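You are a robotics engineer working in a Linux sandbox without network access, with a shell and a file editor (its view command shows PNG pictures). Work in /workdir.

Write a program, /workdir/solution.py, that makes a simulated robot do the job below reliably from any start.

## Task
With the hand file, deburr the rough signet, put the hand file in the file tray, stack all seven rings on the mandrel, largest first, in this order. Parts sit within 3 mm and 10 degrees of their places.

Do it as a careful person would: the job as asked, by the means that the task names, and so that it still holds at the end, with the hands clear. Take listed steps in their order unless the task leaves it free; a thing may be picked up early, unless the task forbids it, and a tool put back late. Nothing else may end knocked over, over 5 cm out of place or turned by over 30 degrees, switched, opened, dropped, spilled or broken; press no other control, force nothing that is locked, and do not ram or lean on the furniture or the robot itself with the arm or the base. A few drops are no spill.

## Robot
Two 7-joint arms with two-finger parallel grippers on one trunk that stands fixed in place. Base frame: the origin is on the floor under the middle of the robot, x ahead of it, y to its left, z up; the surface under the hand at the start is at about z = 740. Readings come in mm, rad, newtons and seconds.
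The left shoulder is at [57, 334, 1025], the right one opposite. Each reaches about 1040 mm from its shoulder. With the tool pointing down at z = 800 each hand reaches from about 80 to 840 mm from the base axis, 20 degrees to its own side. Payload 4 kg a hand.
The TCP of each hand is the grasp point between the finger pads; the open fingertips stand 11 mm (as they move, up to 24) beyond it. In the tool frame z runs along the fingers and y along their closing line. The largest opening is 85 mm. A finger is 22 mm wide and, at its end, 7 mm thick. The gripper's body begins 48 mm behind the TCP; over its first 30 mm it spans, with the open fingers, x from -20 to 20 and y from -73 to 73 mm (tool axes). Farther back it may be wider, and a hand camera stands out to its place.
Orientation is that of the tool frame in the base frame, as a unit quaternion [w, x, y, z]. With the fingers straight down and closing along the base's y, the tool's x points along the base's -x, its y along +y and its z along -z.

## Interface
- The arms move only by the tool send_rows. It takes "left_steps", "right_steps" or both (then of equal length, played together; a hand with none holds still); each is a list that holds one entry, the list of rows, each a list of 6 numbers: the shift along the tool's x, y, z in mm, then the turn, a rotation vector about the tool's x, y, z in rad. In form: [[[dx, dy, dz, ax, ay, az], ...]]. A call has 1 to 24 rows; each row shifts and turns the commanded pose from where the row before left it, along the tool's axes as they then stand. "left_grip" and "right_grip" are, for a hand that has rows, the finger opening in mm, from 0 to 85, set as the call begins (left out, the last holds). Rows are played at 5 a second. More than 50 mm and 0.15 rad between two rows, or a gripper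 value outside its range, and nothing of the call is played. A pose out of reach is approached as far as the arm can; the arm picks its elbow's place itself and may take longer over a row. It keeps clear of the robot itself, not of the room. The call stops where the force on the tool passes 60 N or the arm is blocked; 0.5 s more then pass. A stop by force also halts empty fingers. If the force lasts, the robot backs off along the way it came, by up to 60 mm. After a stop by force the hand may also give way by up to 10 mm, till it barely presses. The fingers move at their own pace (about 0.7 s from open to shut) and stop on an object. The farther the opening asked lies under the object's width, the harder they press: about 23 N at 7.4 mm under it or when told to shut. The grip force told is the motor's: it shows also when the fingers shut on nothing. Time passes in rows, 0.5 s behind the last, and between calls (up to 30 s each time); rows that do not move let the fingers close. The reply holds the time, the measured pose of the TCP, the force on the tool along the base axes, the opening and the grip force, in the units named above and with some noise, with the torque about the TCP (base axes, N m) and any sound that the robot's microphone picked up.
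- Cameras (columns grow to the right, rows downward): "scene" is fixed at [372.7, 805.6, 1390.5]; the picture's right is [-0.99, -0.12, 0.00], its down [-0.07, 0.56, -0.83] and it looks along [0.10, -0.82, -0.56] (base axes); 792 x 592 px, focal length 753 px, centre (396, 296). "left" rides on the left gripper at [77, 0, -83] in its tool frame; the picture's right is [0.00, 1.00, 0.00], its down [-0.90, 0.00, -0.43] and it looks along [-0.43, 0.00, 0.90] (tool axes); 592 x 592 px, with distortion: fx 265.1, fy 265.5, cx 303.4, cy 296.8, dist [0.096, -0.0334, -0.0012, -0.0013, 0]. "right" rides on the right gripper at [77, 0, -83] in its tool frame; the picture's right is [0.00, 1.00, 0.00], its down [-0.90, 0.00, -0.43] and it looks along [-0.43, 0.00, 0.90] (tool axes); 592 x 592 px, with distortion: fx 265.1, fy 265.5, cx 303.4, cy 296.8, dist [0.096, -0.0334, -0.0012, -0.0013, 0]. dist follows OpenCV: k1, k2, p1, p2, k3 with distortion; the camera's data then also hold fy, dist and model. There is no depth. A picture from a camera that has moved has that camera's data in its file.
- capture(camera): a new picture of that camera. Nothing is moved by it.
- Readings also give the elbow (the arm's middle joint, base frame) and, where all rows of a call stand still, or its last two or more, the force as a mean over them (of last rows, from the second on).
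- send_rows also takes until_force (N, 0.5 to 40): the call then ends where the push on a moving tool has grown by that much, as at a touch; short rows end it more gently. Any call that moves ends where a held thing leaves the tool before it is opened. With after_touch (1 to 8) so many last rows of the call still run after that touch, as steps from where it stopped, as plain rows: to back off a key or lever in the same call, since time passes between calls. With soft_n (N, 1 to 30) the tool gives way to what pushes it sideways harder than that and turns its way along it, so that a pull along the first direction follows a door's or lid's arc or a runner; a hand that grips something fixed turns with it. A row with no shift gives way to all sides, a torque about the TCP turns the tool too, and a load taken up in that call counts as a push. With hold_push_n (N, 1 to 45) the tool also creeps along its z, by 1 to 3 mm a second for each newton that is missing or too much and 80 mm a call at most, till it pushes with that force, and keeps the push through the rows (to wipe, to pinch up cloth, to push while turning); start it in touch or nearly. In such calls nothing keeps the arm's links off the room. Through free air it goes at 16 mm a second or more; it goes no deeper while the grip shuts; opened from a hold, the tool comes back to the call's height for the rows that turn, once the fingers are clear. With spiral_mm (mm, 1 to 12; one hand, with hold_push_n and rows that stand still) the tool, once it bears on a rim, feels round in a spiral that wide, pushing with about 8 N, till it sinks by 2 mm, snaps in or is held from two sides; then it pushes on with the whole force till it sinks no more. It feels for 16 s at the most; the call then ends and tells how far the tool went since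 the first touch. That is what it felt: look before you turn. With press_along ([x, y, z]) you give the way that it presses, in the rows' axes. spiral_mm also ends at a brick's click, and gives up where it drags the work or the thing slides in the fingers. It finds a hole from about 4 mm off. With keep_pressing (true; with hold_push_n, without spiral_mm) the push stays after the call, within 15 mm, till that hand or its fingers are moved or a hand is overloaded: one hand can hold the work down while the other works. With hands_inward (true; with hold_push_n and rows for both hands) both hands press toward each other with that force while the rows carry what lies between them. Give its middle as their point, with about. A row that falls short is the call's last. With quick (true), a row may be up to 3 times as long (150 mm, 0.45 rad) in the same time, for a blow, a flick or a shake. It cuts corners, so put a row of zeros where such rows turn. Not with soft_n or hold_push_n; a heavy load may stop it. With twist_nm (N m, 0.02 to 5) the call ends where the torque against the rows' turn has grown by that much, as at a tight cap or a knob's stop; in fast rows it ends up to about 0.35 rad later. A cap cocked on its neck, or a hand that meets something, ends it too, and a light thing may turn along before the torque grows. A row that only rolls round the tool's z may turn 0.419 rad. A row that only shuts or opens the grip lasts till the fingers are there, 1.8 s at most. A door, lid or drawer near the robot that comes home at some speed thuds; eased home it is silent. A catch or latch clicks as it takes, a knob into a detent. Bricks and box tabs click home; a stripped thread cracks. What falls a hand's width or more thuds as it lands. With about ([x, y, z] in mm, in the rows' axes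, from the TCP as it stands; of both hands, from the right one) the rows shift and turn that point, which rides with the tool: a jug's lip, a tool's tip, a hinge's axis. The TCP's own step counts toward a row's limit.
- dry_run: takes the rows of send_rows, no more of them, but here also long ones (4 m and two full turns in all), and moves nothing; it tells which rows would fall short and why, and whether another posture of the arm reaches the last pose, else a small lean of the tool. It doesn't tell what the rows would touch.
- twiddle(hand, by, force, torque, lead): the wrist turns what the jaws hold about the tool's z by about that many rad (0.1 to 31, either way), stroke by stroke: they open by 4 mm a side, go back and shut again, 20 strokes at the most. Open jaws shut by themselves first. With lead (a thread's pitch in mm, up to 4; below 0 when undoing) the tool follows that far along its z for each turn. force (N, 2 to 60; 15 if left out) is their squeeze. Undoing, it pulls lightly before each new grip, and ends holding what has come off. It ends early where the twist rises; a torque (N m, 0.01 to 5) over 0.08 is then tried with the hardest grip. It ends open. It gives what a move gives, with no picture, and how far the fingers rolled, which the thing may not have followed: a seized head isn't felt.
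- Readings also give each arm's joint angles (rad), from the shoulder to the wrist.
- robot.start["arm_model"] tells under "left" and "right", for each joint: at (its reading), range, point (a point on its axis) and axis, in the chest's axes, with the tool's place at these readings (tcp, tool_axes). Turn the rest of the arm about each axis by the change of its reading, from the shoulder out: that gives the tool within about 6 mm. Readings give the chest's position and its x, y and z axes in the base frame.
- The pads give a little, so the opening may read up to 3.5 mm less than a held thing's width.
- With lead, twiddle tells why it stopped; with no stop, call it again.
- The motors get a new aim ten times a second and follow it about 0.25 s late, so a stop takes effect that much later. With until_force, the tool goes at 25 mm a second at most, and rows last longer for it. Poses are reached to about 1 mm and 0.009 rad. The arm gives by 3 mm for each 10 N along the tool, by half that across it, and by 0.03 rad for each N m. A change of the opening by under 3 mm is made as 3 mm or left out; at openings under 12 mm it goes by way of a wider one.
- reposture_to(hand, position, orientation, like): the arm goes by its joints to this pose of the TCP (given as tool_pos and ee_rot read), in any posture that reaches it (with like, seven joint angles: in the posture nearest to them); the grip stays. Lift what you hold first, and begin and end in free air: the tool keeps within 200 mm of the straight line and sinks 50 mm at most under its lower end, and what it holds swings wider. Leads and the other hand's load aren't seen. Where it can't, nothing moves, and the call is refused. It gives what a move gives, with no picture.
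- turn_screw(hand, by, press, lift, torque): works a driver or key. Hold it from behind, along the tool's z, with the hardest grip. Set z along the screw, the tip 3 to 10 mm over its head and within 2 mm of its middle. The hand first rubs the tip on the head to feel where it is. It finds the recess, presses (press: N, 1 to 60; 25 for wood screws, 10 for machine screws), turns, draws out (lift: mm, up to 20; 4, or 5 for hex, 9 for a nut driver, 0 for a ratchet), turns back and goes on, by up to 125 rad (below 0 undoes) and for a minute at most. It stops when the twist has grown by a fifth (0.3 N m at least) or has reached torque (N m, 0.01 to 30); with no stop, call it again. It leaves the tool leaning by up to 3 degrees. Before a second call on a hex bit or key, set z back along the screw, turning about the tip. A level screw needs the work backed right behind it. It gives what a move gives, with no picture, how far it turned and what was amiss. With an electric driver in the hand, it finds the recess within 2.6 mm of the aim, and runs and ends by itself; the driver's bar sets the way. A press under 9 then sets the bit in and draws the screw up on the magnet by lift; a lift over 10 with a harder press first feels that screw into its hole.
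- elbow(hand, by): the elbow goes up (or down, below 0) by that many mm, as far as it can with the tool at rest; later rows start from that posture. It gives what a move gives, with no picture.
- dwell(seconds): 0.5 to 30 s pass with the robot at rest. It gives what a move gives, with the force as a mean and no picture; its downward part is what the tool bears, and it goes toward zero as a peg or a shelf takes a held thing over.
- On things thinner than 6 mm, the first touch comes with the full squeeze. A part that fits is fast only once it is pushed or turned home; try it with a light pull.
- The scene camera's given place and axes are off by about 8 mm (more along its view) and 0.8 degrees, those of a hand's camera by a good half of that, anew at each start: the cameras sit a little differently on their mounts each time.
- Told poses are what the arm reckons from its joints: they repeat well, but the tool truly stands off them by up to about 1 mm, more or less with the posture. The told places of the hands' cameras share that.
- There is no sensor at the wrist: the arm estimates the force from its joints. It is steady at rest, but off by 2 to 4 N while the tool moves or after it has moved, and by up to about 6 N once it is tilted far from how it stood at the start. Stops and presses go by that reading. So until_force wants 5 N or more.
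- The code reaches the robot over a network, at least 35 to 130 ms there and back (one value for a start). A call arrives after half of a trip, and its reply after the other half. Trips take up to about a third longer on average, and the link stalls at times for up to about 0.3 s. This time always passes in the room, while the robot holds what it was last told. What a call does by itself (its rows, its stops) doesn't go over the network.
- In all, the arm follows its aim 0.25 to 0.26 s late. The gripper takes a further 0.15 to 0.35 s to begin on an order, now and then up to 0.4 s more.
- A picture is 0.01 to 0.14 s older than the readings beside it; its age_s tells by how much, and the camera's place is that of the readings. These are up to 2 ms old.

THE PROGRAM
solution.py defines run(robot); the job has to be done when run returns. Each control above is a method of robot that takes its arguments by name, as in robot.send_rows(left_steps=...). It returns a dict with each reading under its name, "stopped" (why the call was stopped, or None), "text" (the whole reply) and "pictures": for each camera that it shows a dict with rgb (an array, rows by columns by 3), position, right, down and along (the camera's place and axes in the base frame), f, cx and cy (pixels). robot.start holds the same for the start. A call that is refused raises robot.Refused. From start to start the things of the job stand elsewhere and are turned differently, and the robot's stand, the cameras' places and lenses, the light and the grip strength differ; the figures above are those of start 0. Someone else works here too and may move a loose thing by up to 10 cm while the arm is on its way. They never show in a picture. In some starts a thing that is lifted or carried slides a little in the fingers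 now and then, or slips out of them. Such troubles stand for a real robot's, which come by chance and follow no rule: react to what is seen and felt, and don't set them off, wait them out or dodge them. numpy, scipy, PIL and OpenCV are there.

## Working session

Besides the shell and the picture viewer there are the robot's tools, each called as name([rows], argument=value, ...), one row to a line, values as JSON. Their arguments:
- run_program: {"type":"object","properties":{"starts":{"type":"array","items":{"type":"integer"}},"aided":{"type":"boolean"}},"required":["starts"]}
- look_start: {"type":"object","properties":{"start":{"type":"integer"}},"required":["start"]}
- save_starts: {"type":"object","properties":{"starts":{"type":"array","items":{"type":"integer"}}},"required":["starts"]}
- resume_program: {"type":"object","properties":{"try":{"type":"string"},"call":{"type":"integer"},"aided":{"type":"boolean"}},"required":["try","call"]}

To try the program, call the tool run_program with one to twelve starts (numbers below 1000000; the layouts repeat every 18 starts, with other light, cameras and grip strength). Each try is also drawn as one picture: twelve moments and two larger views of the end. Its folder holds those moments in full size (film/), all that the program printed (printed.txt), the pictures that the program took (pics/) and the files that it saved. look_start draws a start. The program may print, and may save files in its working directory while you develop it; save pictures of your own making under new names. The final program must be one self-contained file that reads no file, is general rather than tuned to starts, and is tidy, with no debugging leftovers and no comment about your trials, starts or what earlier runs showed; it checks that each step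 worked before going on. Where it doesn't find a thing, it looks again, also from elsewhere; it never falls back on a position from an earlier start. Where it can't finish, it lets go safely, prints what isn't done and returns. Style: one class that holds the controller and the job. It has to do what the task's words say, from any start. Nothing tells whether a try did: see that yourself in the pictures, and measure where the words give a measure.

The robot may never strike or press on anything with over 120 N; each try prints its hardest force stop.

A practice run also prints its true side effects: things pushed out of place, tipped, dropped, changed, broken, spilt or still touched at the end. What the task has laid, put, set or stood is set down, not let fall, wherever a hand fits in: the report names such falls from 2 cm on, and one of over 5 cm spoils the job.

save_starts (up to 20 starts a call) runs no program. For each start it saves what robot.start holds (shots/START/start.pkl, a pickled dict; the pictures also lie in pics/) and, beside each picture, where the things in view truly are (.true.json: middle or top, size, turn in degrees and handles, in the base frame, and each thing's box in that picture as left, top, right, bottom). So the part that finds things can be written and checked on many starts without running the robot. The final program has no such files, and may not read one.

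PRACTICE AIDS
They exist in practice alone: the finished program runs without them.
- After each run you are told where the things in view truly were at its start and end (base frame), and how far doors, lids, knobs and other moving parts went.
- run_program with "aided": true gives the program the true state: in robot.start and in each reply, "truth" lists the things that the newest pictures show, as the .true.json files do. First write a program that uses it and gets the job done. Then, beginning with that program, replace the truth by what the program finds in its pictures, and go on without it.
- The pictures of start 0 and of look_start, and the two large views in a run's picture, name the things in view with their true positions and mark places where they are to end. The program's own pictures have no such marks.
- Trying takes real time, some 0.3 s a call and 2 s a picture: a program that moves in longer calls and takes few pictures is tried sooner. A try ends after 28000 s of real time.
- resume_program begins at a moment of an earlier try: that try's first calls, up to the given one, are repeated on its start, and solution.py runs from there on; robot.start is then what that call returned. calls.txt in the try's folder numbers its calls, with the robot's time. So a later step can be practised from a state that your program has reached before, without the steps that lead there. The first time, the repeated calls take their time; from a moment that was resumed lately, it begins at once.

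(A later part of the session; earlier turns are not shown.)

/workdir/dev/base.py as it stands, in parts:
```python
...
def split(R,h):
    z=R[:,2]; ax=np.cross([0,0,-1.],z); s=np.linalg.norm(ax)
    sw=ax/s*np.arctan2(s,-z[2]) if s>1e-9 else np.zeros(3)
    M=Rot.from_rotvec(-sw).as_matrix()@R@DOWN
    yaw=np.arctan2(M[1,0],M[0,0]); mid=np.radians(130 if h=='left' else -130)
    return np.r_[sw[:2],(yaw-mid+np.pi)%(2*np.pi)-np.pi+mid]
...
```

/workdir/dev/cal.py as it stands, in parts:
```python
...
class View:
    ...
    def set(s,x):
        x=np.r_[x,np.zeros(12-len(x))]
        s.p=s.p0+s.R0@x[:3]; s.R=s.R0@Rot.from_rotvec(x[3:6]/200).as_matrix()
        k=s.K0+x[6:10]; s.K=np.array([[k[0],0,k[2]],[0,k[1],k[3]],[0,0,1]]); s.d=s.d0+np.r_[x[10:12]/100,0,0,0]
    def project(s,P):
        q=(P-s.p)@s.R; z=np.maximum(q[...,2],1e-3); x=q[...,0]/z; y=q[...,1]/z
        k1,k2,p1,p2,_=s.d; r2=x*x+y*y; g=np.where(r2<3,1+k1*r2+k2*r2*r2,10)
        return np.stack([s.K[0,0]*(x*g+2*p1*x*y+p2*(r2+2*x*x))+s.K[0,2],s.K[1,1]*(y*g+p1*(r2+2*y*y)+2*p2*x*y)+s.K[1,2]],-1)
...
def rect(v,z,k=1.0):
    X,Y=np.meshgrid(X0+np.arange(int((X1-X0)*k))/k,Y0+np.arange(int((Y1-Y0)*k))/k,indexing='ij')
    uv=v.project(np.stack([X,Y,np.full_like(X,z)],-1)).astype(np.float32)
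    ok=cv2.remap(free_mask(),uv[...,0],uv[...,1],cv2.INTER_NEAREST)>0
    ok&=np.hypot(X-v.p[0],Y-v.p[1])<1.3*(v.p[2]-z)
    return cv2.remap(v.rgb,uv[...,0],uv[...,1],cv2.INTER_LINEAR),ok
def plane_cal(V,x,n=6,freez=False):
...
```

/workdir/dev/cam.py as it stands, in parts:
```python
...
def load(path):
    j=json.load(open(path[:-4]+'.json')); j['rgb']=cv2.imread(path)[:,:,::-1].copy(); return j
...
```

View /tmp/m.png

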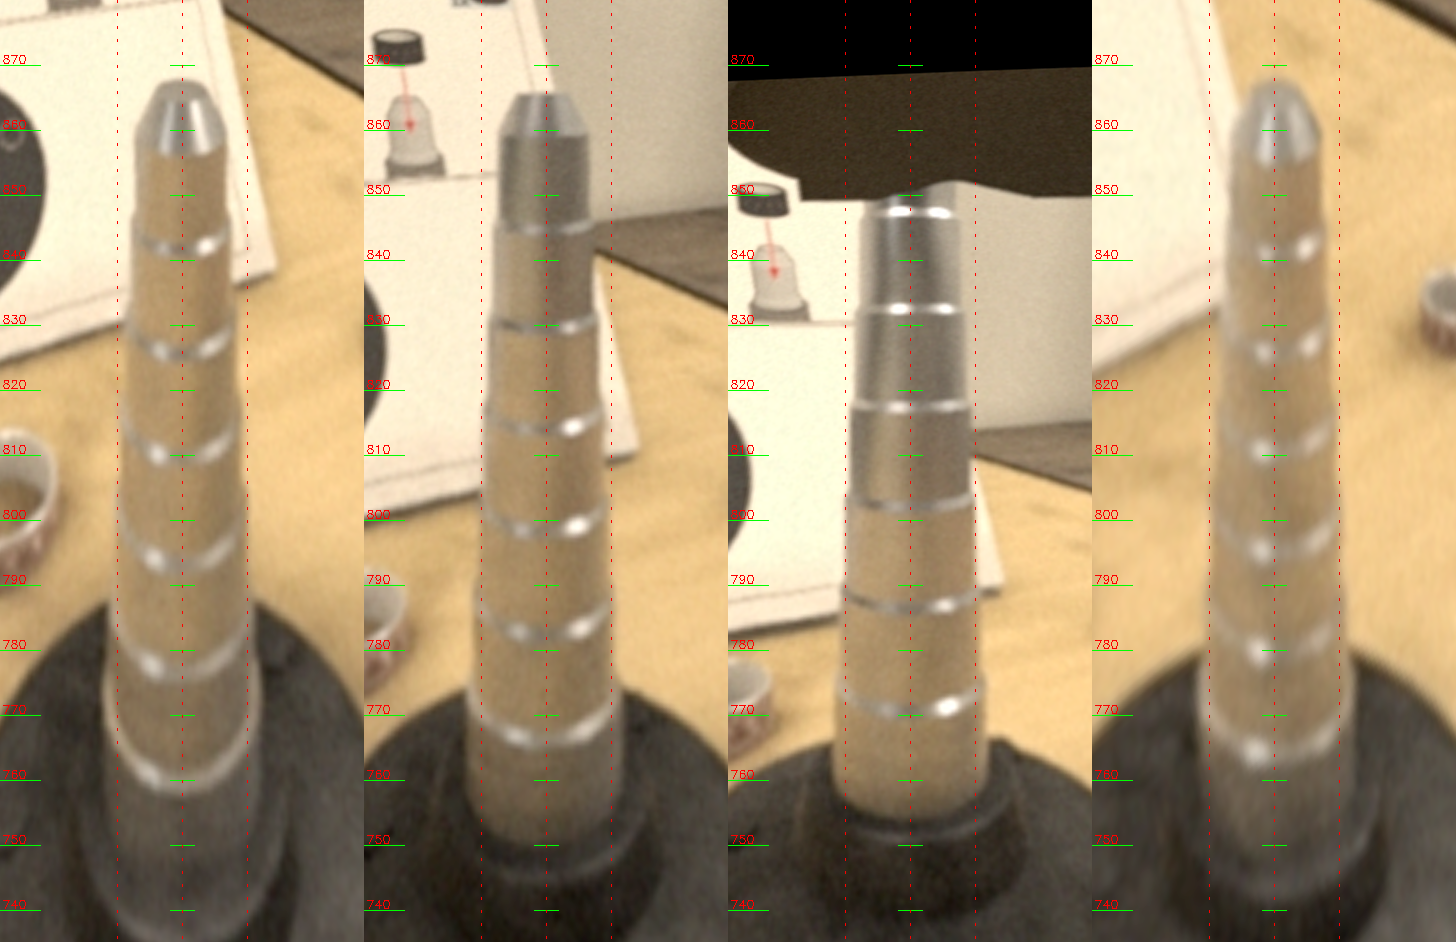

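run_program(starts=[0,2,3,6,9,11,16,17], aided=true)

```text
start 0: the program ran to its end; ended at 96 s after 79 calls; force stops 0; side effects: none; picture: runs/021_start0/film.png
truly, at the start (base frame, mm): hand file middle [629.0, -117.0, 748.0], turned -138.0 degrees; rough signet middle [664.0, 37.0, 745.0], turned 29.0 degrees; file tray top [380.0, 40.0, 744.0], turned -90.0 degrees; filigree ring middle [596.0, 136.0, 745.0], turned 130.0 degrees; filigree ring middle [534.0, 32.0, 745.0], turned -98.0 degrees; filigree ring middle [555.0, 230.0, 745.0], turned 15.0 degrees; plain band middle [557.0, 279.0, 745.0], turned -51.0 degrees; filigree ring middle [601.0, 311.0, 745.0], turned -15.0 degrees; filigree ring middle [608.0, 185.0, 745.0], turned -68.0 degrees; brooch case middle [470.0, 365.0, 754.0], turned -84.0 degrees; file tray middle [380.0, 40.0, 747.0], turned -90.0 degrees; casket lid middle [525.0, -325.0, 756.0], turned -2.0 degrees; tin middle [570.0, 365.0, 752.0], turned -90.0 degrees; teal box lid flap middle [510.0, 439.0, 741.0], turned to 0.0 degrees (shut 90.0, open 0.0)
truly, at the end (base frame, mm): hand file middle [629.0, -117.0, 748.0], turned -138.0 degrees; rough signet middle [664.0, 37.0, 745.0], turned 29.0 degrees; file tray top [380.0, 40.0, 744.0], turned -90.0 degrees; filigree ring middle [596.0, 136.0, 745.0], turned 130.0 degrees; filigree ring middle [534.0, 32.0, 745.0], turned -98.0 degrees; filigree ring middle [555.0, 230.0, 745.0], turned 15.0 degrees; plain band middle [557.0, 279.0, 745.0], turned -51.0 degrees; filigree ring middle [601.0, 311.0, 745.0], turned -15.0 degrees; filigree ring middle [608.0, 185.0, 745.0], turned -68.0 degrees; brooch case middle [470.0, 365.0, 754.0],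 turned -84.0 degrees; velvet liner middle [520.0, -438.0, 754.0], turned 1.0 degrees; silver casket middle [513.0, -590.0, 772.0], turned -90.0 degrees; casket lid middle [525.0, -325.0, 756.0], turned -2.0 degrees; tin middle [570.0, 365.0, 752.0], turned -90.0 degrees
truly, parts that move: teal box lid flap turns from 90 (shut) to 0 (open) degrees: 0 at the start, 0 to 0 on the way, 0 at the end; teal box right lid wing turns from 90 (shut) to 0 (open) degrees: 0 at the start, 0 to 0 on the way, 0 at the end; teal box lid turns from 90 (shut) to 0 (open) degrees: 0 at the start, 0 to 0 on the way, 0 at the end; teal box left lid wing turns from 90 (shut) to 0 (open) degrees: 0 at the start, 0 to 0 on the way, 0 at the end

start 2: the program ran to its end; ended at 92 s after 79 calls; force stops 0; side effects: none; picture: runs/021_start2/film.png
truly, at the start (base frame, mm): hand file middle [537.0, -173.0, 748.0], turned -164.0 degrees; rough signet middle [350.0, 134.0, 745.0], turned 168.0 degrees; file tray top [380.0, -110.0, 744.0], turned -90.0 degrees; filigree ring middle [487.0, -252.0, 745.0], turned 13.0 degrees; filigree ring middle [608.0, -6.0, 745.0], turned 64.0 degrees; filigree ring middle [541.0, 2.0, 745.0], turned -121.0 degrees; plain band middle [657.0, -82.0, 745.0], turned -32.0 degrees; filigree ring middle [567.0, 86.0, 745.0], turned -30.0 degrees; filigree ring middle [663.0, -1.0, 745.0], turned 43.0 degrees; brooch case middle [470.0, 215.0, 754.0], turned -84.0 degrees; tin middle [570.0, 215.0, 752.0], turned -90.0 degrees; teal box lid flap middle [510.0, 289.0, 741.0], turned to 0.0 degrees (shut 90.0, open 0.0); teal box lid middle [510.0, 390.0, 741.0], turned to 0.0 degrees (shut 90.0, open 0.0); file tray middle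 [380.0, -110.0, 747.0], turned -90.0 degrees; teal box left lid wing middle [629.0, 387.0, 741.0], turned to 0.0 degrees (shut 90.0, open 0.0); teal box right lid wing middle [391.0, 387.0, 741.0], turned to 0.0 degrees (shut 90.0, open 0.0)
truly, at the end (base frame, mm): hand file middle [537.0, -173.0, 748.0], turned -164.0 degrees; rough signet middle [350.0, 134.0, 745.0], turned 168.0 degrees; file tray top [380.0, -110.0, 744.0], turned -90.0 degrees; filigree ring middle [487.0, -252.0, 745.0], turned 13.0 degrees; filigree ring middle [608.0, -6.0, 745.0], turned 64.0 degrees; filigree ring middle [541.0, 2.0, 745.0], turned -121.0 degrees; plain band middle [657.0, -82.0, 745.0], turned -32.0 degrees; filigree ring middle [567.0, 86.0, 745.0], turned -30.0 degrees; filigree ring middle [663.0, -1.0, 745.0], turned 43.0 degrees; teal box right lid wing middle [391.0, 387.0, 741.0], turned to 0.0 degrees (shut 90.0, open 0.0); teal box back wall middle [510.0, 496.0, 741.0], turned to -0.0 degrees (shut 90.0, open 0.0); casket lid middle [525.0, -475.0, 756.0], turned -2.0 degrees; teal box lid middle [510.0, 390.0, 741.0], turned to 0.0 degrees (shut 90.0, open 0.0); velvet liner middle [520.0, -588.0, 754.0], turned 1.0 degrees; teal box lid flap middle [510.0, 289.0, 741.0], turned to 0.0 degrees (shut 90.0, open 0.0); teal box left lid wing middle [629.0, 387.0, 741.0], turned to 0.0 degrees (shut 90.0, open 0.0)
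truly, parts that move: teal box lid flap turns from 90 (shut) to 0 (open) degrees: 0 at the start, 0 to 0 on the way, 0 at the end; teal box lid turns from 90 (shut) to 0 (open) degrees: 0 at the start, 0 to 0 on the way, 0 at the end; teal box left lid wing turns from 90 (shut) to 0 (open) degrees: 0 at the start, 0 to 0 on the way, 0 at the end; teal box right lid wing turns from 90 (shut) to 0 (open) degrees: 0 at the start, 0 to 0 on the way, 0 at the end; teal box back wall turns from 90 (shut) to 0 (open) degrees: -0 at the start, -0 to -0 on the way, -0 at the end; teal box left back ear turns from 90 (shut) to 0 (open) degrees: 0 at the start, 0 to 0 on the way, 0 at the end; teal box right back ear turns from 90 (shut) to 0 (open) degrees: 0 at the start, 0 to 0 on the way, 0 at the end; teal box right side turns from 90 (shut) to 0 (open) degrees: 0 at the start, 0 to 0 on the way, 0 at the end

start 3: the program ran to its end; ended at 101 s after 79 calls; force stops 0; side effects: none; picture: runs/021_start3/film.png
truly, at the start (base frame, mm): hand file middle [742.0, -142.0, 748.0], turned 59.0 degrees; rough signet middle [625.0, -152.0, 745.0], turned 3.0 degrees; file tray top [489.0, -73.0, 744.0], turned -73.0 degrees; filigree ring middle [731.0, 117.0, 745.0], turned -35.0 degrees; filigree ring middle [749.0, 42.0, 745.0], turned 93.0 degrees; filigree ring middle [437.0, 136.0, 745.0], turned 73.0 degrees; plain band middle [567.0, 162.0, 745.0], turned -86.0 degrees; filigree ring middle [621.0, 68.0, 745.0], turned 44.0 degrees; filigree ring middle [457.0, 183.0, 745.0], turned -19.0 degrees; brooch case middle [570.0, 265.0, 754.0], turned -84.0 degrees; file tray middle [489.0, -73.0, 747.0], turned -73.0 degrees; tin middle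 [670.0, 265.0, 752.0], turned -90.0 degrees; teal box lid flap middle [610.0, 339.0, 741.0], turned to 0.0 degrees (shut 90.0, open 0.0); teal box right lid wing middle [491.0, 437.0, 741.0], turned to 0.0 degrees (shut 90.0, open 0.0)
truly, at the end (base frame, mm): hand file middle [742.0, -142.0, 748.0], turned 59.0 degrees; rough signet middle [625.0, -152.0, 745.0], turned 3.0 degrees; file tray top [489.0, -73.0, 744.0], turned -73.0 degrees; filigree ring middle [731.0, 117.0, 745.0], turned -35.0 degrees; filigree ring middle [749.0, 42.0, 745.0], turned 93.0 degrees; filigree ring middle [437.0, 136.0, 745.0], turned 73.0 degrees; plain band middle [567.0, 162.0, 745.0], turned -86.0 degrees; filigree ring middle [621.0, 68.0, 745.0], turned 44.0 degrees; filigree ring middle [457.0, 183.0, 745.0], turned -19.0 degrees; teal box right lid wing middle [491.0, 437.0, 741.0], turned to 0.0 degrees (shut 90.0, open 0.0); teal box right back ear middle [480.0, 549.0, 741.0], turned to 0.0 degrees (shut 90.0, open 0.0); teal box right side middle [479.0, 657.0, 741.0], turned to 0.0 degrees (shut 90.0, open 0.0); teal box lid middle [610.0, 440.0, 741.0], turned to 0.0 degrees (shut 90.0, open 0.0); casket lid middle [625.0, -425.0, 756.0], turned -2.0 degrees; velvet liner middle [620.0, -538.0, 754.0], turned 1.0 degrees; brooch case middle [570.0, 265.0, 754.0], turned -84.0 degrees
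truly, parts that move: teal box lid flap turns from 90 (shut) to 0 (open) degrees: 0 at the start, 0 to 0 on the way, 0 at the end; teal box right lid wing turns from 90 (shut) to 0 (open) degrees: 0 at the start, 0 to 0 on the way, 0 at the end; teal box lid turns from 90 (shut) to 0 (open) degrees: 0 at the start, 0 to 0 on the way, 0 at the end; teal box right back ear turns from 90 (shut) to 0 (open) degrees: 0 at the start, 0 to 0 on the way, 0 at the end; teal box left lid wing turns from 90 (shut) to 0 (open) degrees: 0 at the start, 0 to 0 on the way, 0 at the end; teal box back wall turns from 90 (shut) to 0 (open) degrees: -0 at the start, -0 to -0 on the way, -0 at the end; teal box right side turns from 90 (shut) to 0 (open) degrees: 0 at the start, 0 to 0 on the way, 0 at the end

start 6: the program ran to its end; ended at 97 s after 79 calls; force stops 0; side effects: none; picture: runs/021_start6/film.png
truly, at the start (base frame, mm): hand file middle [655.0, -219.0, 748.0], turned -64.0 degrees; rough signet middle [675.0, 25.0, 745.0], turned -88.0 degrees; file tray top [398.0, 3.0, 744.0], turned -124.0 degrees; filigree ring middle [661.0, -54.0, 745.0], turned 47.0 degrees; filigree ring middle [364.0, 216.0, 745.0], turned -76.0 degrees; filigree ring middle [729.0, 88.0, 745.0], turned 162.0 degrees; plain band middle [596.0, 197.0, 745.0], turned -155.0 degrees; filigree ring middle [574.0, 77.0, 745.0], turned 159.0 degrees; filigree ring middle [568.0, -125.0, 745.0], turned 154.0 degrees; brooch case middle [470.0, 265.0, 754.0], turned -84.0 degrees; tin middle [570.0, 265.0, 752.0], turned -90.0 degrees; teal box lid flap middle [510.0, 339.0, 741.0], turned to 0.0 degrees (shut 90.0, open 0.0); teal box lid middle [510.0, 440.0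, 741.0], turned to 0.0 degrees (shut 90.0, open 0.0); teal box right lid wing middle [391.0, 437.0, 741.0], turned to 0.0 degrees (shut 90.0, open 0.0); file tray middle [398.0, 3.0, 747.0], turned -124.0 degrees; teal box left lid wing middle [630.0, 437.0, 741.0], turned to 0.0 degrees (shut 90.0, open 0.0)
truly, at the end (base frame, mm): hand file middle [655.0, -219.0, 748.0], turned -64.0 degrees; rough signet middle [675.0, 25.0, 745.0], turned -88.0 degrees; file tray top [398.0, 3.0, 744.0], turned -124.0 degrees; filigree ring middle [661.0, -54.0, 745.0], turned 47.0 degrees; filigree ring middle [364.0, 216.0, 745.0], turned -76.0 degrees; filigree ring middle [729.0, 88.0, 745.0], turned 162.0 degrees; plain band middle [596.0, 197.0, 745.0], turned -155.0 degrees; filigree ring middle [574.0, 77.0, 745.0], turned 159.0 degrees; filigree ring middle [568.0, -125.0, 745.0], turned 154.0 degrees; teal box right lid wing middle [391.0, 437.0, 741.0], turned to 0.0 degrees (shut 90.0, open 0.0); teal box lid middle [510.0, 440.0, 741.0], turned to 0.0 degrees (shut 90.0, open 0.0); casket lid middle [525.0, -425.0, 756.0], turned -2.0 degrees; velvet liner middle [520.0, -538.0, 754.0], turned 1.0 degrees; teal box back wall middle [510.0, 546.0, 741.0], turned to -0.0 degrees (shut 90.0, open 0.0); teal box lid flap middle [510.0, 339.0, 741.0], turned to 0.0 degrees (shut 90.0, open 0.0); brooch case middle [470.0, 265.0, 754.0], turned -84.0 degrees
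truly, parts that move: teal box lid flap turns from 90 (shut) to 0 (open) degrees: 0 at the start, 0 to 0 on the way, 0 at the end; teal box lid turns from 90 (shut) to 0 (open) degrees: 0 at the start, 0 to 0 on the way, 0 at the end; teal box right lid wing turns from 90 (shut) to 0 (open) degrees: 0 at the start, 0 to 0 on the way, 0 at the end; teal box left lid wing turns from 90 (shut) to 0 (open) degrees: 0 at the start, 0 to 0 on the way, 0 at the end; teal box back wall turns from 90 (shut) to 0 (open) degrees: -0 at the start, -0 to -0 on the way, -0 at the end; teal box right back ear turns from 90 (shut) to 0 (open) degrees: 0 at the start, 0 to 0 on the way, 0 at the end

start 9: the program ran to its end; ended at 97 s after 79 calls; force stops 0; side effects: none; picture: runs/021_start9/film.png
truly, at the start (base frame, mm): hand file middle [636.0, -61.0, 748.0], turned 149.0 degrees; rough signet middle [597.0, 234.0, 745.0], turned 140.0 degrees; file tray top [480.0, 40.0, 744.0], turned -90.0 degrees; filigree ring middle [544.0, 239.0, 745.0], turned -82.0 degrees; filigree ring middle [732.0, 119.0, 745.0], turned 87.0 degrees; filigree ring middle [754.0, 164.0, 745.0], turned -37.0 degrees; plain band middle [737.0, 263.0, 745.0], turned -143.0 degrees; filigree ring middle [557.0, 159.0, 745.0], turned 25.0 degrees; filigree ring middle [651.0, 259.0, 745.0], turned -121.0 degrees; brooch case middle [570.0, 365.0, 754.0], turned -84.0 degrees; tin middle [670.0, 365.0, 752.0], turned -90.0 degrees; teal box lid flap middle [610.0, 439.0, 741.0], turned to 0.0 degrees (shut 90.0, open 0.0); file tray middle [480.0, 40.0, 747.0], turned -90.0 degrees; teal box right lid wing middle [491.0, 537.0, 741.0], turned to 0.0 degrees (shut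 90.0, open 0.0); teal box lid middle [610.0, 540.0, 741.0], turned to 0.0 degrees (shut 90.0, open 0.0)
truly, at the end (base frame, mm): hand file middle [636.0, -61.0, 748.0], turned 149.0 degrees; rough signet middle [597.0, 234.0, 745.0], turned 140.0 degrees; file tray top [480.0, 40.0, 744.0], turned -90.0 degrees; filigree ring middle [544.0, 239.0, 745.0], turned -82.0 degrees; filigree ring middle [732.0, 119.0, 745.0], turned 87.0 degrees; filigree ring middle [754.0, 164.0, 745.0], turned -37.0 degrees; plain band middle [737.0, 263.0, 745.0], turned -143.0 degrees; filigree ring middle [557.0, 159.0, 745.0], turned 25.0 degrees; filigree ring middle [651.0, 259.0, 745.0], turned -121.0 degrees; teal box right lid wing middle [491.0, 537.0, 741.0], turned to 0.0 degrees (shut 90.0, open 0.0); brooch case middle [570.0, 365.0, 754.0], turned -84.0 degrees; teal box right back ear middle [479.0, 649.0, 741.0], turned to 0.0 degrees (shut 90.0, open 0.0); velvet liner middle [620.0, -438.0, 754.0], turned 1.0 degrees; teal box lid flap middle [610.0, 439.0, 741.0], turned to 0.0 degrees (shut 90.0, open 0.0); silver casket middle [613.0, -590.0, 772.0], turned -90.0 degrees; teal box lid middle [610.0, 540.0, 741.0], turned to 0.0 degrees (shut 90.0, open 0.0)
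truly, parts that move: teal box lid flap turns from 90 (shut) to 0 (open) degrees: 0 at the start, 0 to 0 on the way, 0 at the end; teal box right lid wing turns from 90 (shut) to 0 (open) degrees: 0 at the start, 0 to 0 on the way, 0 at the end; teal box lid turns from 90 (shut) to 0 (open) degrees: 0 at the start, 0 to 0 on the way, 0 at the end; teal box left lid wing turns from 90 (shut) to 0 (open) degrees: 0 at the start, 0 to 0 on the way, 0 at the end; teal box right back ear turns from 90 (shut) to 0 (open) degrees: 0 at the start, 0 to 0 on the way, 0 at the end

start 11: the program ran to its end; ended at 93 s after 79 calls; force stops 0; side effects: none; picture: runs/021_start11/film.png
truly, at the start (base frame, mm): hand file middle [710.0, -284.0, 748.0], turned -64.0 degrees; rough signet middle [652.0, -56.0, 745.0], turned -73.0 degrees; file tray top [430.0, -160.0, 744.0], turned -90.0 degrees; filigree ring middle [534.0, 0.0, 745.0], turned 143.0 degrees; filigree ring middle [731.0, -96.0, 745.0], turned -110.0 degrees; filigree ring middle [622.0, -205.0, 745.0], turned 146.0 degrees; plain band middle [743.0, -6.0, 745.0], turned 25.0 degrees; filigree ring middle [733.0, 93.0, 745.0], turned -149.0 degrees; filigree ring middle [588.0, -263.0, 745.0], turned 109.0 degrees; file tray middle [430.0, -160.0, 747.0], turned -90.0 degrees; casket lid middle [575.0, -525.0, 756.0], turned -2.0 degrees; brooch case middle [520.0, 165.0, 754.0], turned -84.0 degrees
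truly, at the end (base frame, mm): hand file middle [710.0, -284.0, 748.0], turned -64.0 degrees; rough signet middle [652.0, -56.0, 745.0], turned -73.0 degrees; file tray top [430.0, -160.0, 744.0], turned -90.0 degrees; filigree ring middle [534.0, 0.0, 745.0], turned 143.0 degrees; filigree ring middle [731.0, -96.0, 745.0], turned -110.0 degrees; filigree ring middle [622.0, -205.0, 745.0], turned 146.0 degrees; plain band middle [743.0, -6.0, 745.0], turned 25.0 degrees; filigree ring middle [733.0, 93.0, 745.0], turned -149.0 degrees; filigree ring middle [588.0, -263.0, 745.0], turned 109.0 degrees; casket lid middle [575.0, -525.0, 756.0], turned -2.0 degrees; teal box lid middle [560.0, 340.0, 741.0], turned to 0.0 degrees (shut 90.0, open 0.0); velvet liner middle [570.0, -638.0, 754.0], turned 1.0 degrees; teal box lid flap middle [560.0, 239.0, 741.0], turned to 0.0 degrees (shut 90.0, open 0.0); file tray middle [430.0, -160.0, 747.0], turned -90.0 degrees
truly, parts that move: teal box right lid wing turns from 90 (shut) to 0 (open) degrees: 0 at the start, 0 to 0 on the way, 0 at the end; teal box lid flap turns from 90 (shut) to 0 (open) degrees: 0 at the start, 0 to 0 on the way, 0 at the end; teal box lid turns from 90 (shut) to 0 (open) degrees: 0 at the start, 0 to 0 on the way, 0 at the end; teal box right back ear turns from 90 (shut) to 0 (open) degrees: 0 at the start, 0 to 0 on the way, 0 at the end; teal box back wall turns from 90 (shut) to 0 (open) degrees: -0 at the start, -0 to -0 on the way, -0 at the end; teal box left lid wing turns from 90 (shut) to 0 (open) degrees: 0 at the start, 0 to 0 on the way, 0 at the end; teal box left back ear turns from 90 (shut) to 0 (open) degrees: 0 at the start, 0 to 0 on the way, 0 at the end; teal box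 right side turns from 90 (shut) to 0 (open) degrees: 0 at the start, 0 to 0 on the way, 0 at the end
right t 54.7 to [637. -40. 917.] err [ -1.2 -60.8   5.5] [0.    0.002 0.006] F [0.5, -2.2, 0.1] w 85.3 [3.061, -1.211, 1.625, 0.988, 1.237, 1.724, 2.225]
right t 77.0 to [613.  -0. 937.] err [  0.3 -89.8  -0.4] [-0.002 -0.    -0.006] F [-1.4, -1.1, 1.0] w 85.3 [3.061, -1.155, 1.662, 1.052, 1.166, 1.7, -0.983]

start 16: the program ran to its end; ended at 93 s after 79 calls; force stops 0; side effects: none; picture: runs/021_start16/film.png
truly, at the start (base frame, mm): hand file middle [660.0, 2.0, 748.0], turned 87.0 degrees; rough signet middle [402.0, 120.0, 745.0], turned -23.0 degrees; file tray top [395.0, -98.0, 744.0], turned 103.0 degrees; filigree ring middle [501.0, -118.0, 745.0], turned -177.0 degrees; filigree ring middle [552.0, -94.0, 745.0], turned 71.0 degrees; filigree ring middle [547.0, 84.0, 745.0], turned 41.0 degrees; plain band middle [479.0, 117.0, 745.0], turned 35.0 degrees; filigree ring middle [639.0, -148.0, 745.0], turned 19.0 degrees; filigree ring middle [599.0, -119.0, 745.0], turned 85.0 degrees; brooch case middle [470.0, 265.0, 754.0], turned -84.0 degrees; file tray middle [395.0, -98.0, 747.0], turned 103.0 degrees; tin middle [570.0, 265.0, 752.0], turned -90.0 degrees; teal box lid flap middle [510.0, 339.0, 741.0], turned to 0.0 degrees (shut 90.0, open 0.0); teal box right lid wing middle [391.0, 437.0, 741.0], turned to 0.0 degrees (shut 90.0, open 0.0); teal box lid middle [510.0, 440.0, 741.0], turned to 0.0 degrees (shut 90.0, open 0.0)
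truly, at the end (base frame, mm): hand file middle [660.0, 2.0, 748.0], turned 87.0 degrees; rough signet middle [402.0, 120.0, 745.0], turned -23.0 degrees; file tray top [395.0, -98.0, 744.0], turned 103.0 degrees; filigree ring middle [501.0, -118.0, 745.0], turned -177.0 degrees; filigree ring middle [552.0, -94.0, 745.0], turned 71.0 degrees; filigree ring middle [547.0, 84.0, 745.0], turned 41.0 degrees; plain band middle [479.0, 117.0, 745.0], turned 35.0 degrees; filigree ring middle [639.0, -148.0, 745.0], turned 19.0 degrees; filigree ring middle [599.0, -119.0, 745.0], turned 85.0 degrees; teal box right lid wing middle [391.0, 437.0, 741.0], turned to 0.0 degrees (shut 90.0, open 0.0); teal box right back ear middle [380.0, 549.0, 741.0], turned to 0.0 degrees (shut 90.0, open 0.0); teal box lid middle [510.0, 440.0, 741.0], turned to 0.0 degrees (shut 90.0, open 0.0); casket lid middle [525.0, -425.0, 756.0], turned -2.0 degrees; velvet liner middle [520.0, -538.0, 754.0], turned 1.0 degrees; teal box back wall middle [510.0, 546.0, 741.0], turned to -0.0 degrees (shut 90.0, open 0.0); teal box right side middle [379.0, 657.0, 741.0], turned to 0.0 degrees (shut 90.0, open 0.0)
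truly, parts that move: teal box lid flap turns from 90 (shut) to 0 (open) degrees: 0 at the start, 0 to 0 on the way, 0 at the end; teal box right lid wing turns from 90 (shut) to 0 (open) degrees: 0 at the start, 0 to 0 on the way, 0 at the end; teal box lid turns from 90 (shut) to 0 (open) degrees: 0 at the start, 0 to 0 on the way, 0 at the end; teal box left lid wing turns from 90 (shut) to 0 (open) degrees: 0 at the start, 0 to 0 on the way, 0 at the end; teal box right back ear turns from 90 (shut) to 0 (open) degrees: 0 at the start, 0 to 0 on the way, 0 at the end; teal box back wall turns from 90 (shut) to 0 (open) degrees: -0 at the start, -0 to -0 on the way, -0 at the end; teal box right side turns from 90 (shut) to 0 (open) degrees: 0 at the start, 0 to 0 on the way, 0 at the end

start 17: the program ran to its end; ended at 99 s after 79 calls; force stops 0; side effects: none; picture: runs/021_start17/film.png
truly, at the start (base frame, mm): hand file middle [585.0, -151.0, 748.0], turned -94.0 degrees; rough signet middle [609.0, 93.0, 745.0], turned -64.0 degrees; file tray top [430.0, -110.0, 744.0], turned -90.0 degrees; filigree ring middle [667.0, 93.0, 745.0], turned 18.0 degrees; filigree ring middle [426.0, 105.0, 745.0], turned -140.0 degrees; filigree ring middle [559.0, 50.0, 745.0], turned -102.0 degrees; plain band middle [670.0, -170.0, 745.0], turned 143.0 degrees; filigree ring middle [613.0, 21.0, 745.0], turned -144.0 degrees; filigree ring middle [698.0, -238.0, 745.0], turned 110.0 degrees; file tray middle [430.0, -110.0, 747.0], turned -90.0 degrees; brooch case middle [520.0, 215.0, 754.0], turned -84.0 degrees; tin middle [620.0, 215.0, 752.0], turned -90.0 degrees; teal box lid flap middle [560.0, 289.0, 741.0], turned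 to 0.0 degrees (shut 90.0, open 0.0)
truly, at the end (base frame, mm): hand file middle [585.0, -151.0, 748.0], turned -94.0 degrees; rough signet middle [609.0, 93.0, 745.0], turned -64.0 degrees; file tray top [430.0, -110.0, 744.0], turned -90.0 degrees; filigree ring middle [667.0, 93.0, 745.0], turned 18.0 degrees; filigree ring middle [426.0, 105.0, 745.0], turned -140.0 degrees; filigree ring middle [559.0, 50.0, 745.0], turned -102.0 degrees; plain band middle [670.0, -170.0, 745.0], turned 143.0 degrees; filigree ring middle [613.0, 21.0, 745.0], turned -144.0 degrees; filigree ring middle [698.0, -238.0, 745.0], turned 110.0 degrees; teal box right back ear middle [429.0, 499.0, 741.0], turned to 0.0 degrees (shut 90.0, open 0.0); teal box right lid wing middle [441.0, 387.0, 741.0], turned to 0.0 degrees (shut 90.0, open 0.0); teal box right side middle [429.0, 607.0, 741.0], turned to 0.0 degrees (shut 90.0, open 0.0); teal box back wall middle [560.0, 496.0, 741.0], turned to -0.0 degrees (shut 90.0, open 0.0); teal box lid middle [560.0, 390.0, 741.0], turned to 0.0 degrees (shut 90.0, open 0.0); casket lid middle [575.0, -475.0, 756.0], turned -2.0 degrees; velvet liner middle [570.0, -588.0, 754.0], turned 1.0 degrees
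truly, parts that move: teal box lid flap turns from 90 (shut) to 0 (open) degrees: 0 at the start, 0 to 0 on the way, 0 at the end; teal box right lid wing turns from 90 (shut) to 0 (open) degrees: 0 at the start, 0 to 0 on the way, 0 at the end; teal box lid turns from 90 (shut) to 0 (open) degrees: 0 at the start, 0 to 0 on the way, 0 at the end; teal box right back ear turns from 90 (shut) to 0 (open) degrees: 0 at the start, 0 to 0 on the way, 0 at the end; teal box left lid wing turns from 90 (shut) to 0 (open) degrees: 0 at the start, 0 to 0 on the way, 0 at the end; teal box right side turns from 90 (shut) to 0 (open) degrees: 0 at the start, 0 to 0 on the way, 0 at the end; teal box back wall turns from 90 (shut) to 0 (open) degrees: -0 at the start, -0 to -0 on the way, -0 at the end
```

```bash
cd /workdir; python -c "
import pickle,numpy as np
for s in range(18):
    d=pickle.load(open(f'shots/{s}/start.pkl','rb'))
    print(s,np.round(d['left_tool_pos']),np.round(d['left_joint angles'],1),np.round(d['right_tool_pos']),np.round(d['right_joint angles'],1),d['left_ee_rot'][2],d['right_ee_rot'][2])
print(d['arm_model']['right']); print(d.keys())
for l in pickle.load(open('runs/021_start11/survey.pkl','rb'))[12:]: print(l['read']['right_joint angles'])
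"
```

```text
0 [ 404.  218. 1095.] [-0.7  0.5 -1.5  1.5  0.5  1.6  2.3] [ 440. -133. 1078.] [-0.   0.4 -0.7  1.4  0.2  1.5  2.4] 1.0 1.0
1 [ 426.  173. 1129.] [-0.2  0.3 -0.9  1.3  0.2  1.6  2.5] [ 416. -197. 1117.] [-0.4  0.3 -1.1  1.4  0.3  1.6  2.5] 1.0 1.0
2 [ 512.  183. 1048.] [-0.1  0.5 -0.6  1.3  0.3  1.4  2.6] [ 411. -207. 1116.] [-0.6  0.4 -1.3  1.5  0.3  1.6  2.4] 1.0 1.0
3 [ 427.  170. 1088.] [-0.   0.3 -0.6  1.5  0.1  1.5  2.6] [ 427. -169. 1135.] [-0.   0.3 -0.6  1.3  0.1  1.6  2.6] 1.0 1.0
4 [ 492.  233. 1056.] [-0.1  0.4 -0.5  1.4  0.2  1.4  2.8] [ 428. -168. 1143.] [ 0.1  0.2 -0.4  1.3  0.1  1.6  2.6] 1.0 1.0
5 [ 430.  163. 1125.] [ 0.1  0.2 -0.4  1.3  0.1  1.6  2.6] [ 429. -165. 1129.] [-0.   0.3 -0.6  1.3  0.2  1.6  2.6] 1.0 1.0
6 [ 494.  227. 1047.] [-0.4  0.5 -1.   1.4  0.4  1.4  2.5] [ 432. -157. 1124.] [-0.   0.3 -0.7  1.3  0.2  1.6  2.5] 1.0 1.0
7 [ 433.  155. 1075.] [-0.2  0.4 -1.   1.5  0.3  1.5  2.4] [ 439. -134. 1108.] [ 0.1  0.3 -0.6  1.3  0.2  1.5  2.5] 1.0 1.0
8 [ 442.  125. 1132.] [ 0.2  0.3 -0.5  1.2  0.2  1.6  2.5] [ 415. -197. 1089.] [-0.5  0.3 -1.1  1.5  0.3  1.5  2.5] 1.0 1.0
9 [ 462.  286. 1081.] [-0.2  0.2 -0.4  1.5  0.1  1.4  2.9] [ 443. -122. 1118.] [ 0.1  0.3 -0.6  1.3  0.2  1.6  2.5] 1.0 1.0
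10 [ 363.  102. 1141.] [ 0.7  0.2  0.   1.4 -0.   1.6  2.5] [ 416. -197. 1141.] [-0.3  0.2 -0.9  1.4  0.2  1.6  2.6] 1.0 1.0
11 [ 367.   82. 1153.] [ 0.6  0.2 -0.1  1.3  0.   1.6  2.4] [ 431. -332. 1088.] [ 2.1 -0.6  1.4  1.6  0.6  1.6  2.5] 1.0 1.0
12 [ 354.  130. 1151.] [ 0.2  0.1 -0.4  1.4  0.1  1.6  2.5] [ 428. -169. 1070.] [-0.2  0.3 -0.9  1.5  0.3  1.4  2.5] 1.0 1.0
13 [ 443.  125. 1082.] [ 0.1  0.3 -0.5  1.4  0.2  1.5  2.5] [ 396. -234. 1142.] [-0.8  0.4 -1.6  1.4  0.5  1.7  2.4] 1.0 1.0
14 [ 368.   79. 1147.] [ 0.7  0.2  0.1  1.3 -0.   1.6  2.5] [ 405. -218. 1092.] [-0.6  0.3 -1.3  1.6  0.3  1.5  2.5] 1.0 1.0
15 [ 484.  247. 1072.] [-0.1  0.3 -0.4  1.4  0.1  1.4  2.8] [ 451.  -89. 1062.] [ 0.3  0.4 -0.4  1.3  0.2  1.4  2.5] 1.0 1.0
16 [ 416.  198. 1101.] [-0.5  0.4 -1.3  1.5  0.4  1.6  2.4] [ 431. -160. 1118.] [-0.   0.3 -0.7  1.4  0.2  1.6  2.5] 1.0 1.0
17 [ 450.   92. 1125.] [ 0.3  0.4 -0.3  1.2  0.1  1.6  2.5] [ 415. -198. 1104.] [-0.5  0.4 -1.3  1.5  0.4  1.6  2.4] 1.0 1.0
{'at': [-0.51889, 0.37699, -1.26187, 1.47341, 0.35832, 1.54985, 2.41222], 'range': [[-3.05433, 3.05433], [-2.19911, 2.19911], [-3.05433, 3.05433], [0.03491, 2.53073], [-3.05433, 3.05433], [-2.04204, 2.04204], [-3.05433, 3.05433]], 'point': [[60.0, -330.0, -128.4], [57.3, -334.7, 0.0], [121.4, -378.6, 195.6], [184.7, -412.5, 393.5], [336.2, -269.2, 391.3], [415.0, -198.5, 389.1], [414.9, -198.4, 221.6]], 'axis': [[0.0, 0.0, 1.0], [0.4959, 0.8684, 0.0], [-0.3196, 0.1825, -0.9298], [-0.6184, 0.7033, 0.3506], [-0.7456, -0.6661, 0.021], [-0.6662, 0.7458, 0.0], [0.0, 0.0001, 1.0]], 'slides': [False, False, False, False, False, False, False], 'tcp': [414.9, -198.4, 79.6], 'tool_axes': [[-1.0, 0.0002, 0.0], [0.0002, 1.0, -0.0001], [0.0, -0.0001, -1.0]]}
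dict_keys(['stopped', 'text', 't', 'left_tool_pos', 'left_ee_rot', 'left_contact_force', 'left_wrist_torque', 'left_grip_width', 'left_grip_force', 'left_joint angles', 'left_elbow', 'right_tool_pos', 'right_ee_rot', 'right_contact_force', 'right_wrist_torque', 'right_grip_width', 'right_grip_force', 'right_joint angles', 'right_elbow', 'chest position', 'chest axes', 'pictures', 'arm_model'])
[2.466, -0.764, 1.691, 1.862, 0.801, 1.279, 2.124]
[2.78, -1.012, 1.901, 1.155, 0.934, 1.532, 2.454]
[3.061, -1.211, 1.625, 0.988, 1.237, 1.723, 2.225]
[3.046, -1.103, 1.553, 1.6, 1.101, 1.573, 1.628]
[2.875, -0.922, 1.576, 1.969, 1.585, 1.405, 1.386]
[3.026, -0.976, 1.7, 1.41, 0.965, 1.553, 0.323]
[2.793, -1.11, 1.731, 1.239, 1.086, 1.58, 0.719]
[2.487, -0.829, 1.436, 1.677, 0.817, 1.599, 0.485]
[2.854, -0.918, 2.049, 1.223, 0.787, 1.435, -0.717]
[3.061, -1.155, 1.662, 1.052, 1.166, 1.7, -0.983]
[2.742, -1.009, 1.408, 1.977, 1.393, 1.285, -1.147]
[2.482, -1.051, 1.583, 1.754, 0.702, 0.955, -2.499]
```

```bash
cd /workdir; cat > /tmp/prep.py <<'E'
import sys,glob; sys.path.insert(0,'dev')
from cal import *
np.set_printoptions(precision=2,suppress=True,linewidth=150)
USE=[0,1,2,3,4,5,6,8,9]
D={}
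for f in sorted(glob.glob('runs/02[01]_start*')):
    log=pickle.load(open(f+'/survey.pkl','rb')); X={}
    for h in ('left','right'):
        V=[View(l['pic']) for l in log if l['hand']==h]
        full=plane_cal(V,np.zeros(6)); sub=plane_cal([V[i] for i in USE],np.zeros(6))
        print(f,h,full[0],sub[0]-full[0],sub[1:]); X[h]=full[0]
    pickle.dump(X,open(f+'/cal.pkl','wb'))
E
python /tmp/prep.py
cat > /tmp/r.py <<'E'
import sys,glob; sys.path.insert(0,'dev')
from cal import *
ims=[]
for f in sorted(glob.glob('runs/02[01]_start*'))[:9]:
    log=pickle.load(open(f+'/survey.pkl','rb')); X=pickle.load(open(f+'/cal.pkl','rb'))
    S=[]
    for l in log:
        v=View(l['pic']); v.set(X[l['hand']]); im,ok=rect(v,750); im=im.astype(np.float32); im[~ok]=np.nan; S.append(im)
    m=np.nan_to_num(np.nanmedian(S,0)).astype(np.uint8)[::-1,::-1]
    ims.append(cv2.resize(m,None,fx=0.6,fy=0.6,interpolation=cv2.INTER_AREA))
cv2.imwrite('/tmp/m.png',np.vstack([np.hstack(ims[i:i+3]) for i in range(0,9,3)])[:,:,::-1])
E
python /tmp/r.py 2>/dev/null
```

```text
runs/020_start1 left [-3.73 -2.33 -3.87  1.95 -1.37 -0.5 ] [-0.05 -0.1   0.08 -0.08  0.05 -0.05] (1588, np.int64(1496), np.float64(0.2652076967211343))
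runs/020_start1 right [-0.76 -0.43 -1.58 -0.36  0.19 -0.7 ] [ 0.06 -0.04 -0.01 -0.06 -0.06 -0.09] (1554, np.int64(1477), np.float64(0.2542761278966452))
runs/020_start12 left [-2.03  3.76 -7.06 -0.03 -2.27  0.53] [-0.16  0.02  0.05  0.01  0.1  -0.08] (2266, np.int64(2201), np.float64(0.23486760158399989))
runs/020_start12 right [-0.4  -0.29  4.46 -1.1   0.1   0.25] [-0.24  0.06 -0.12  0.02  0.15  0.05] (1954, np.int64(1864), np.float64(0.23090115398888855))
runs/021_start0 left [-7.22 -0.26 -0.26  1.9  -0.17  0.19] [-0.02  0.09 -0.09  0.06  0.02 -0.1 ] (2066, np.int64(2003), np.float64(0.23366706781668256))
runs/021_start0 right [-3.57  0.62  1.42  0.08  0.05 -0.65] [ 0.17 -0.21 -0.   -0.15 -0.11 -0.01] (2416, np.int64(2405), np.float64(0.19163532489167778))
runs/021_start11 left [ 0.85  4.88 -1.11 -0.84 -1.26  0.32] [ 0.06 -0.04  0.01 -0.02 -0.05 -0.11] (2300, np.int64(2282), np.float64(0.1730792274372419))
runs/021_start11 right [ 1.71 -1.18  8.21 -0.28 -1.53  1.59] [ 0.1   0.06 -0.07  0.03 -0.04 -0.06] (1706, np.int64(1639), np.float64(0.25607955544590055))
runs/021_start16 left [-2.56 -3.09 -2.48  0.95  0.65  1.5 ] [-0.07 -0.13  0.02 -0.09  0.07 -0.  ] (2124, np.int64(2061), np.float64(0.22622923202885659))
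runs/021_start16 right [ 3.46  6.38  5.32 -2.93  1.07 -0.15] [ 0.07  0.08 -0.08  0.05 -0.05 -0.05] (1338, np.int64(1268), np.float64(0.27333729766795756))
runs/021_start17 left [-1.97 -2.69 -3.25  0.3   0.82 -0.54] [-0.36 -0.14  0.09 -0.08  0.23 -0.07] (2170, np.int64(2117), np.float64(0.23004146434228545))
runs/021_start17 right [5.68 4.48 4.57 0.24 1.24 1.31] [-0.16  0.13 -0.15  0.09  0.1  -0.01] (1536, np.int64(1491), np.float64(0.21396473108617897))
runs/021_start2 left [ 4.69  2.93 -5.72 -0.23  0.01 -0.17] [ 0.25 -0.49 -0.15 -0.34 -0.16 -0.07] (2266, np.int64(2194), np.float64(0.24099147725432957))
runs/021_start2 right [ 4.25 -0.09  0.46 -1.84  2.15  0.25] [ 0.75  0.41  0.13  0.26 -0.54  0.05] (1782, np.int64(1521), np.float64(0.44470263167270474))
runs/021_start3 left [-1.77  0.86 -3.48  0.19  0.56  0.69] [ 0.13 -0.13  0.02 -0.08 -0.05 -0.12] (2198, np.int64(2179), np.float64(0.17193943170553894))
runs/021_start3 right [ 2.78  2.97 -1.75  1.63 -0.82  0.55] [ 0.03  0.07  0.02  0.05 -0.01 -0.11] (1196, np.int64(1110), np.float64(0.2702468943795253))
runs/021_start6 left [ 5.41 -1.69 -0.25 -0.29  1.23 -0.94] [ 0.28  0.01  0.1   0.01 -0.21  0.  ] (1806, np.int64(1534), np.float64(0.4201241046646089))
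runs/021_start6 right [ 0.64 -1.9   1.66  1.45 -0.99 -0.09] [-0.2   0.1  -0.07  0.1   0.15 -0.09] (2070, np.int64(1917), np.float64(0.31090961715497656))
runs/021_start9 left [ 3.46  3.5  -5.46  0.22  0.39  1.27] [ 0.13  0.16 -0.12  0.11 -0.06 -0.02] (1772, np.int64(1716), np.float64(0.2590039015743031))
runs/021_start9 right [-4.37  3.69  5.16 -1.1  -0.77 -1.17] [ 0.02 -0.15 -0.01 -0.11  0.03 -0.01] (1966, np.int64(1893), np.float64(0.22579195038051125))
```

View /tmp/m.png

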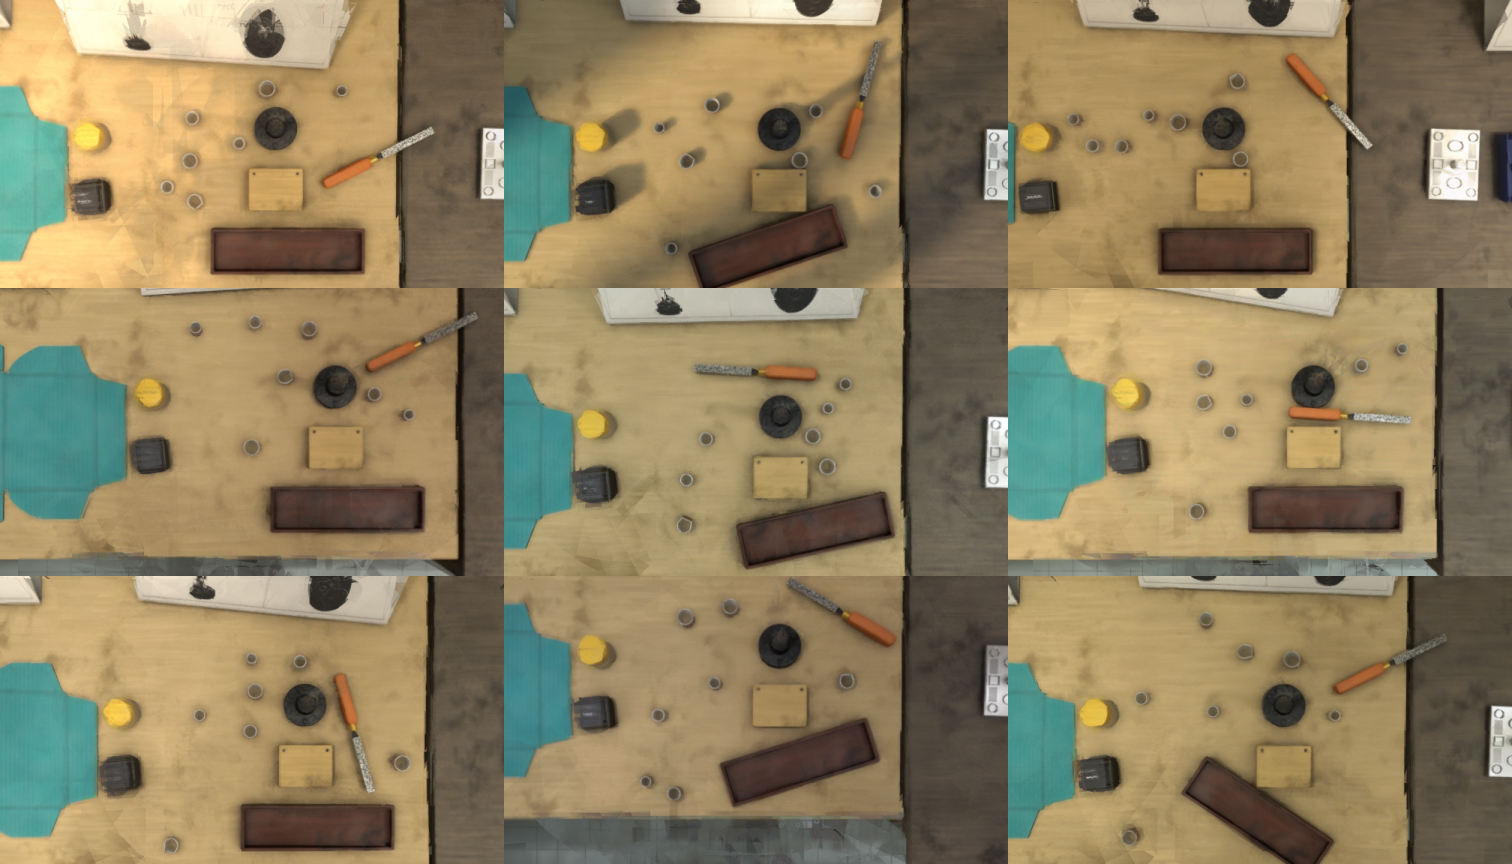

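```bash
cd /workdir; cat > dev/data.py <<'E'
import sys,glob; sys.path.insert(0,'/workdir/dev')
from cal import *
def surveys():
    for f in sorted(glob.glob('/workdir/runs/02[01]_start*')):
        log=pickle.load(open(f+'/survey.pkl','rb')); X=pickle.load(open(f+'/cal.pkl','rb')); V=[]; T={}
        for l in log:
            v=View(l['pic']); v.set(X[l['hand']]); v.hand=l['hand']; V.append(v)
            for t in l['truth']:
                if 'centre' in t: T[(t['name'],tuple(t['centre']))]=t
        yield f.split('_')[-1],V,list(T.values()),log
def rings(T): return sorted([t for t in T if t['name'] in('filigree ring','plain band','rough signet')],key=lambda t:-sum(t['size'][:2]))
def samp(v,P):
    uv=v.project(P).astype(np.float32); return cv2.remap(v.rgb,uv[...,0],uv[...,1],cv2.INTER_CUBIC)
E
cat > /tmp/r.py <<'E'
import sys; sys.path.insert(0,'dev')
from data import *
rows=[];k=2.6
for name,V,T,_ in surveys():
    row=[]
    for t in rings(T):
        c=np.array(t['centre']); 
        ok=[v for v in V if (lambda uv:30<uv[0]<560 and 25<uv[1]<320)(v.project(c))]
        ok.sort(key=lambda v:np.linalg.norm(v.p-c))
        for v in ok[:2]:
            X,Y=np.meshgrid(c[0]+20-np.arange(int(40*k))/k,c[1]+20-np.arange(int(40*k))/k,indexing='ij')
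            row.append(samp(v,np.stack([X,Y,X*0+750.7],-1)))
    while len(row)<14: row.append(row[0]*0)
    rows.append(np.hstack(row))
cv2.imwrite('/tmp/m.png',np.vstack(rows)[:,:,::-1])
E
python /tmp/r.py
```

```text
(no output)
```

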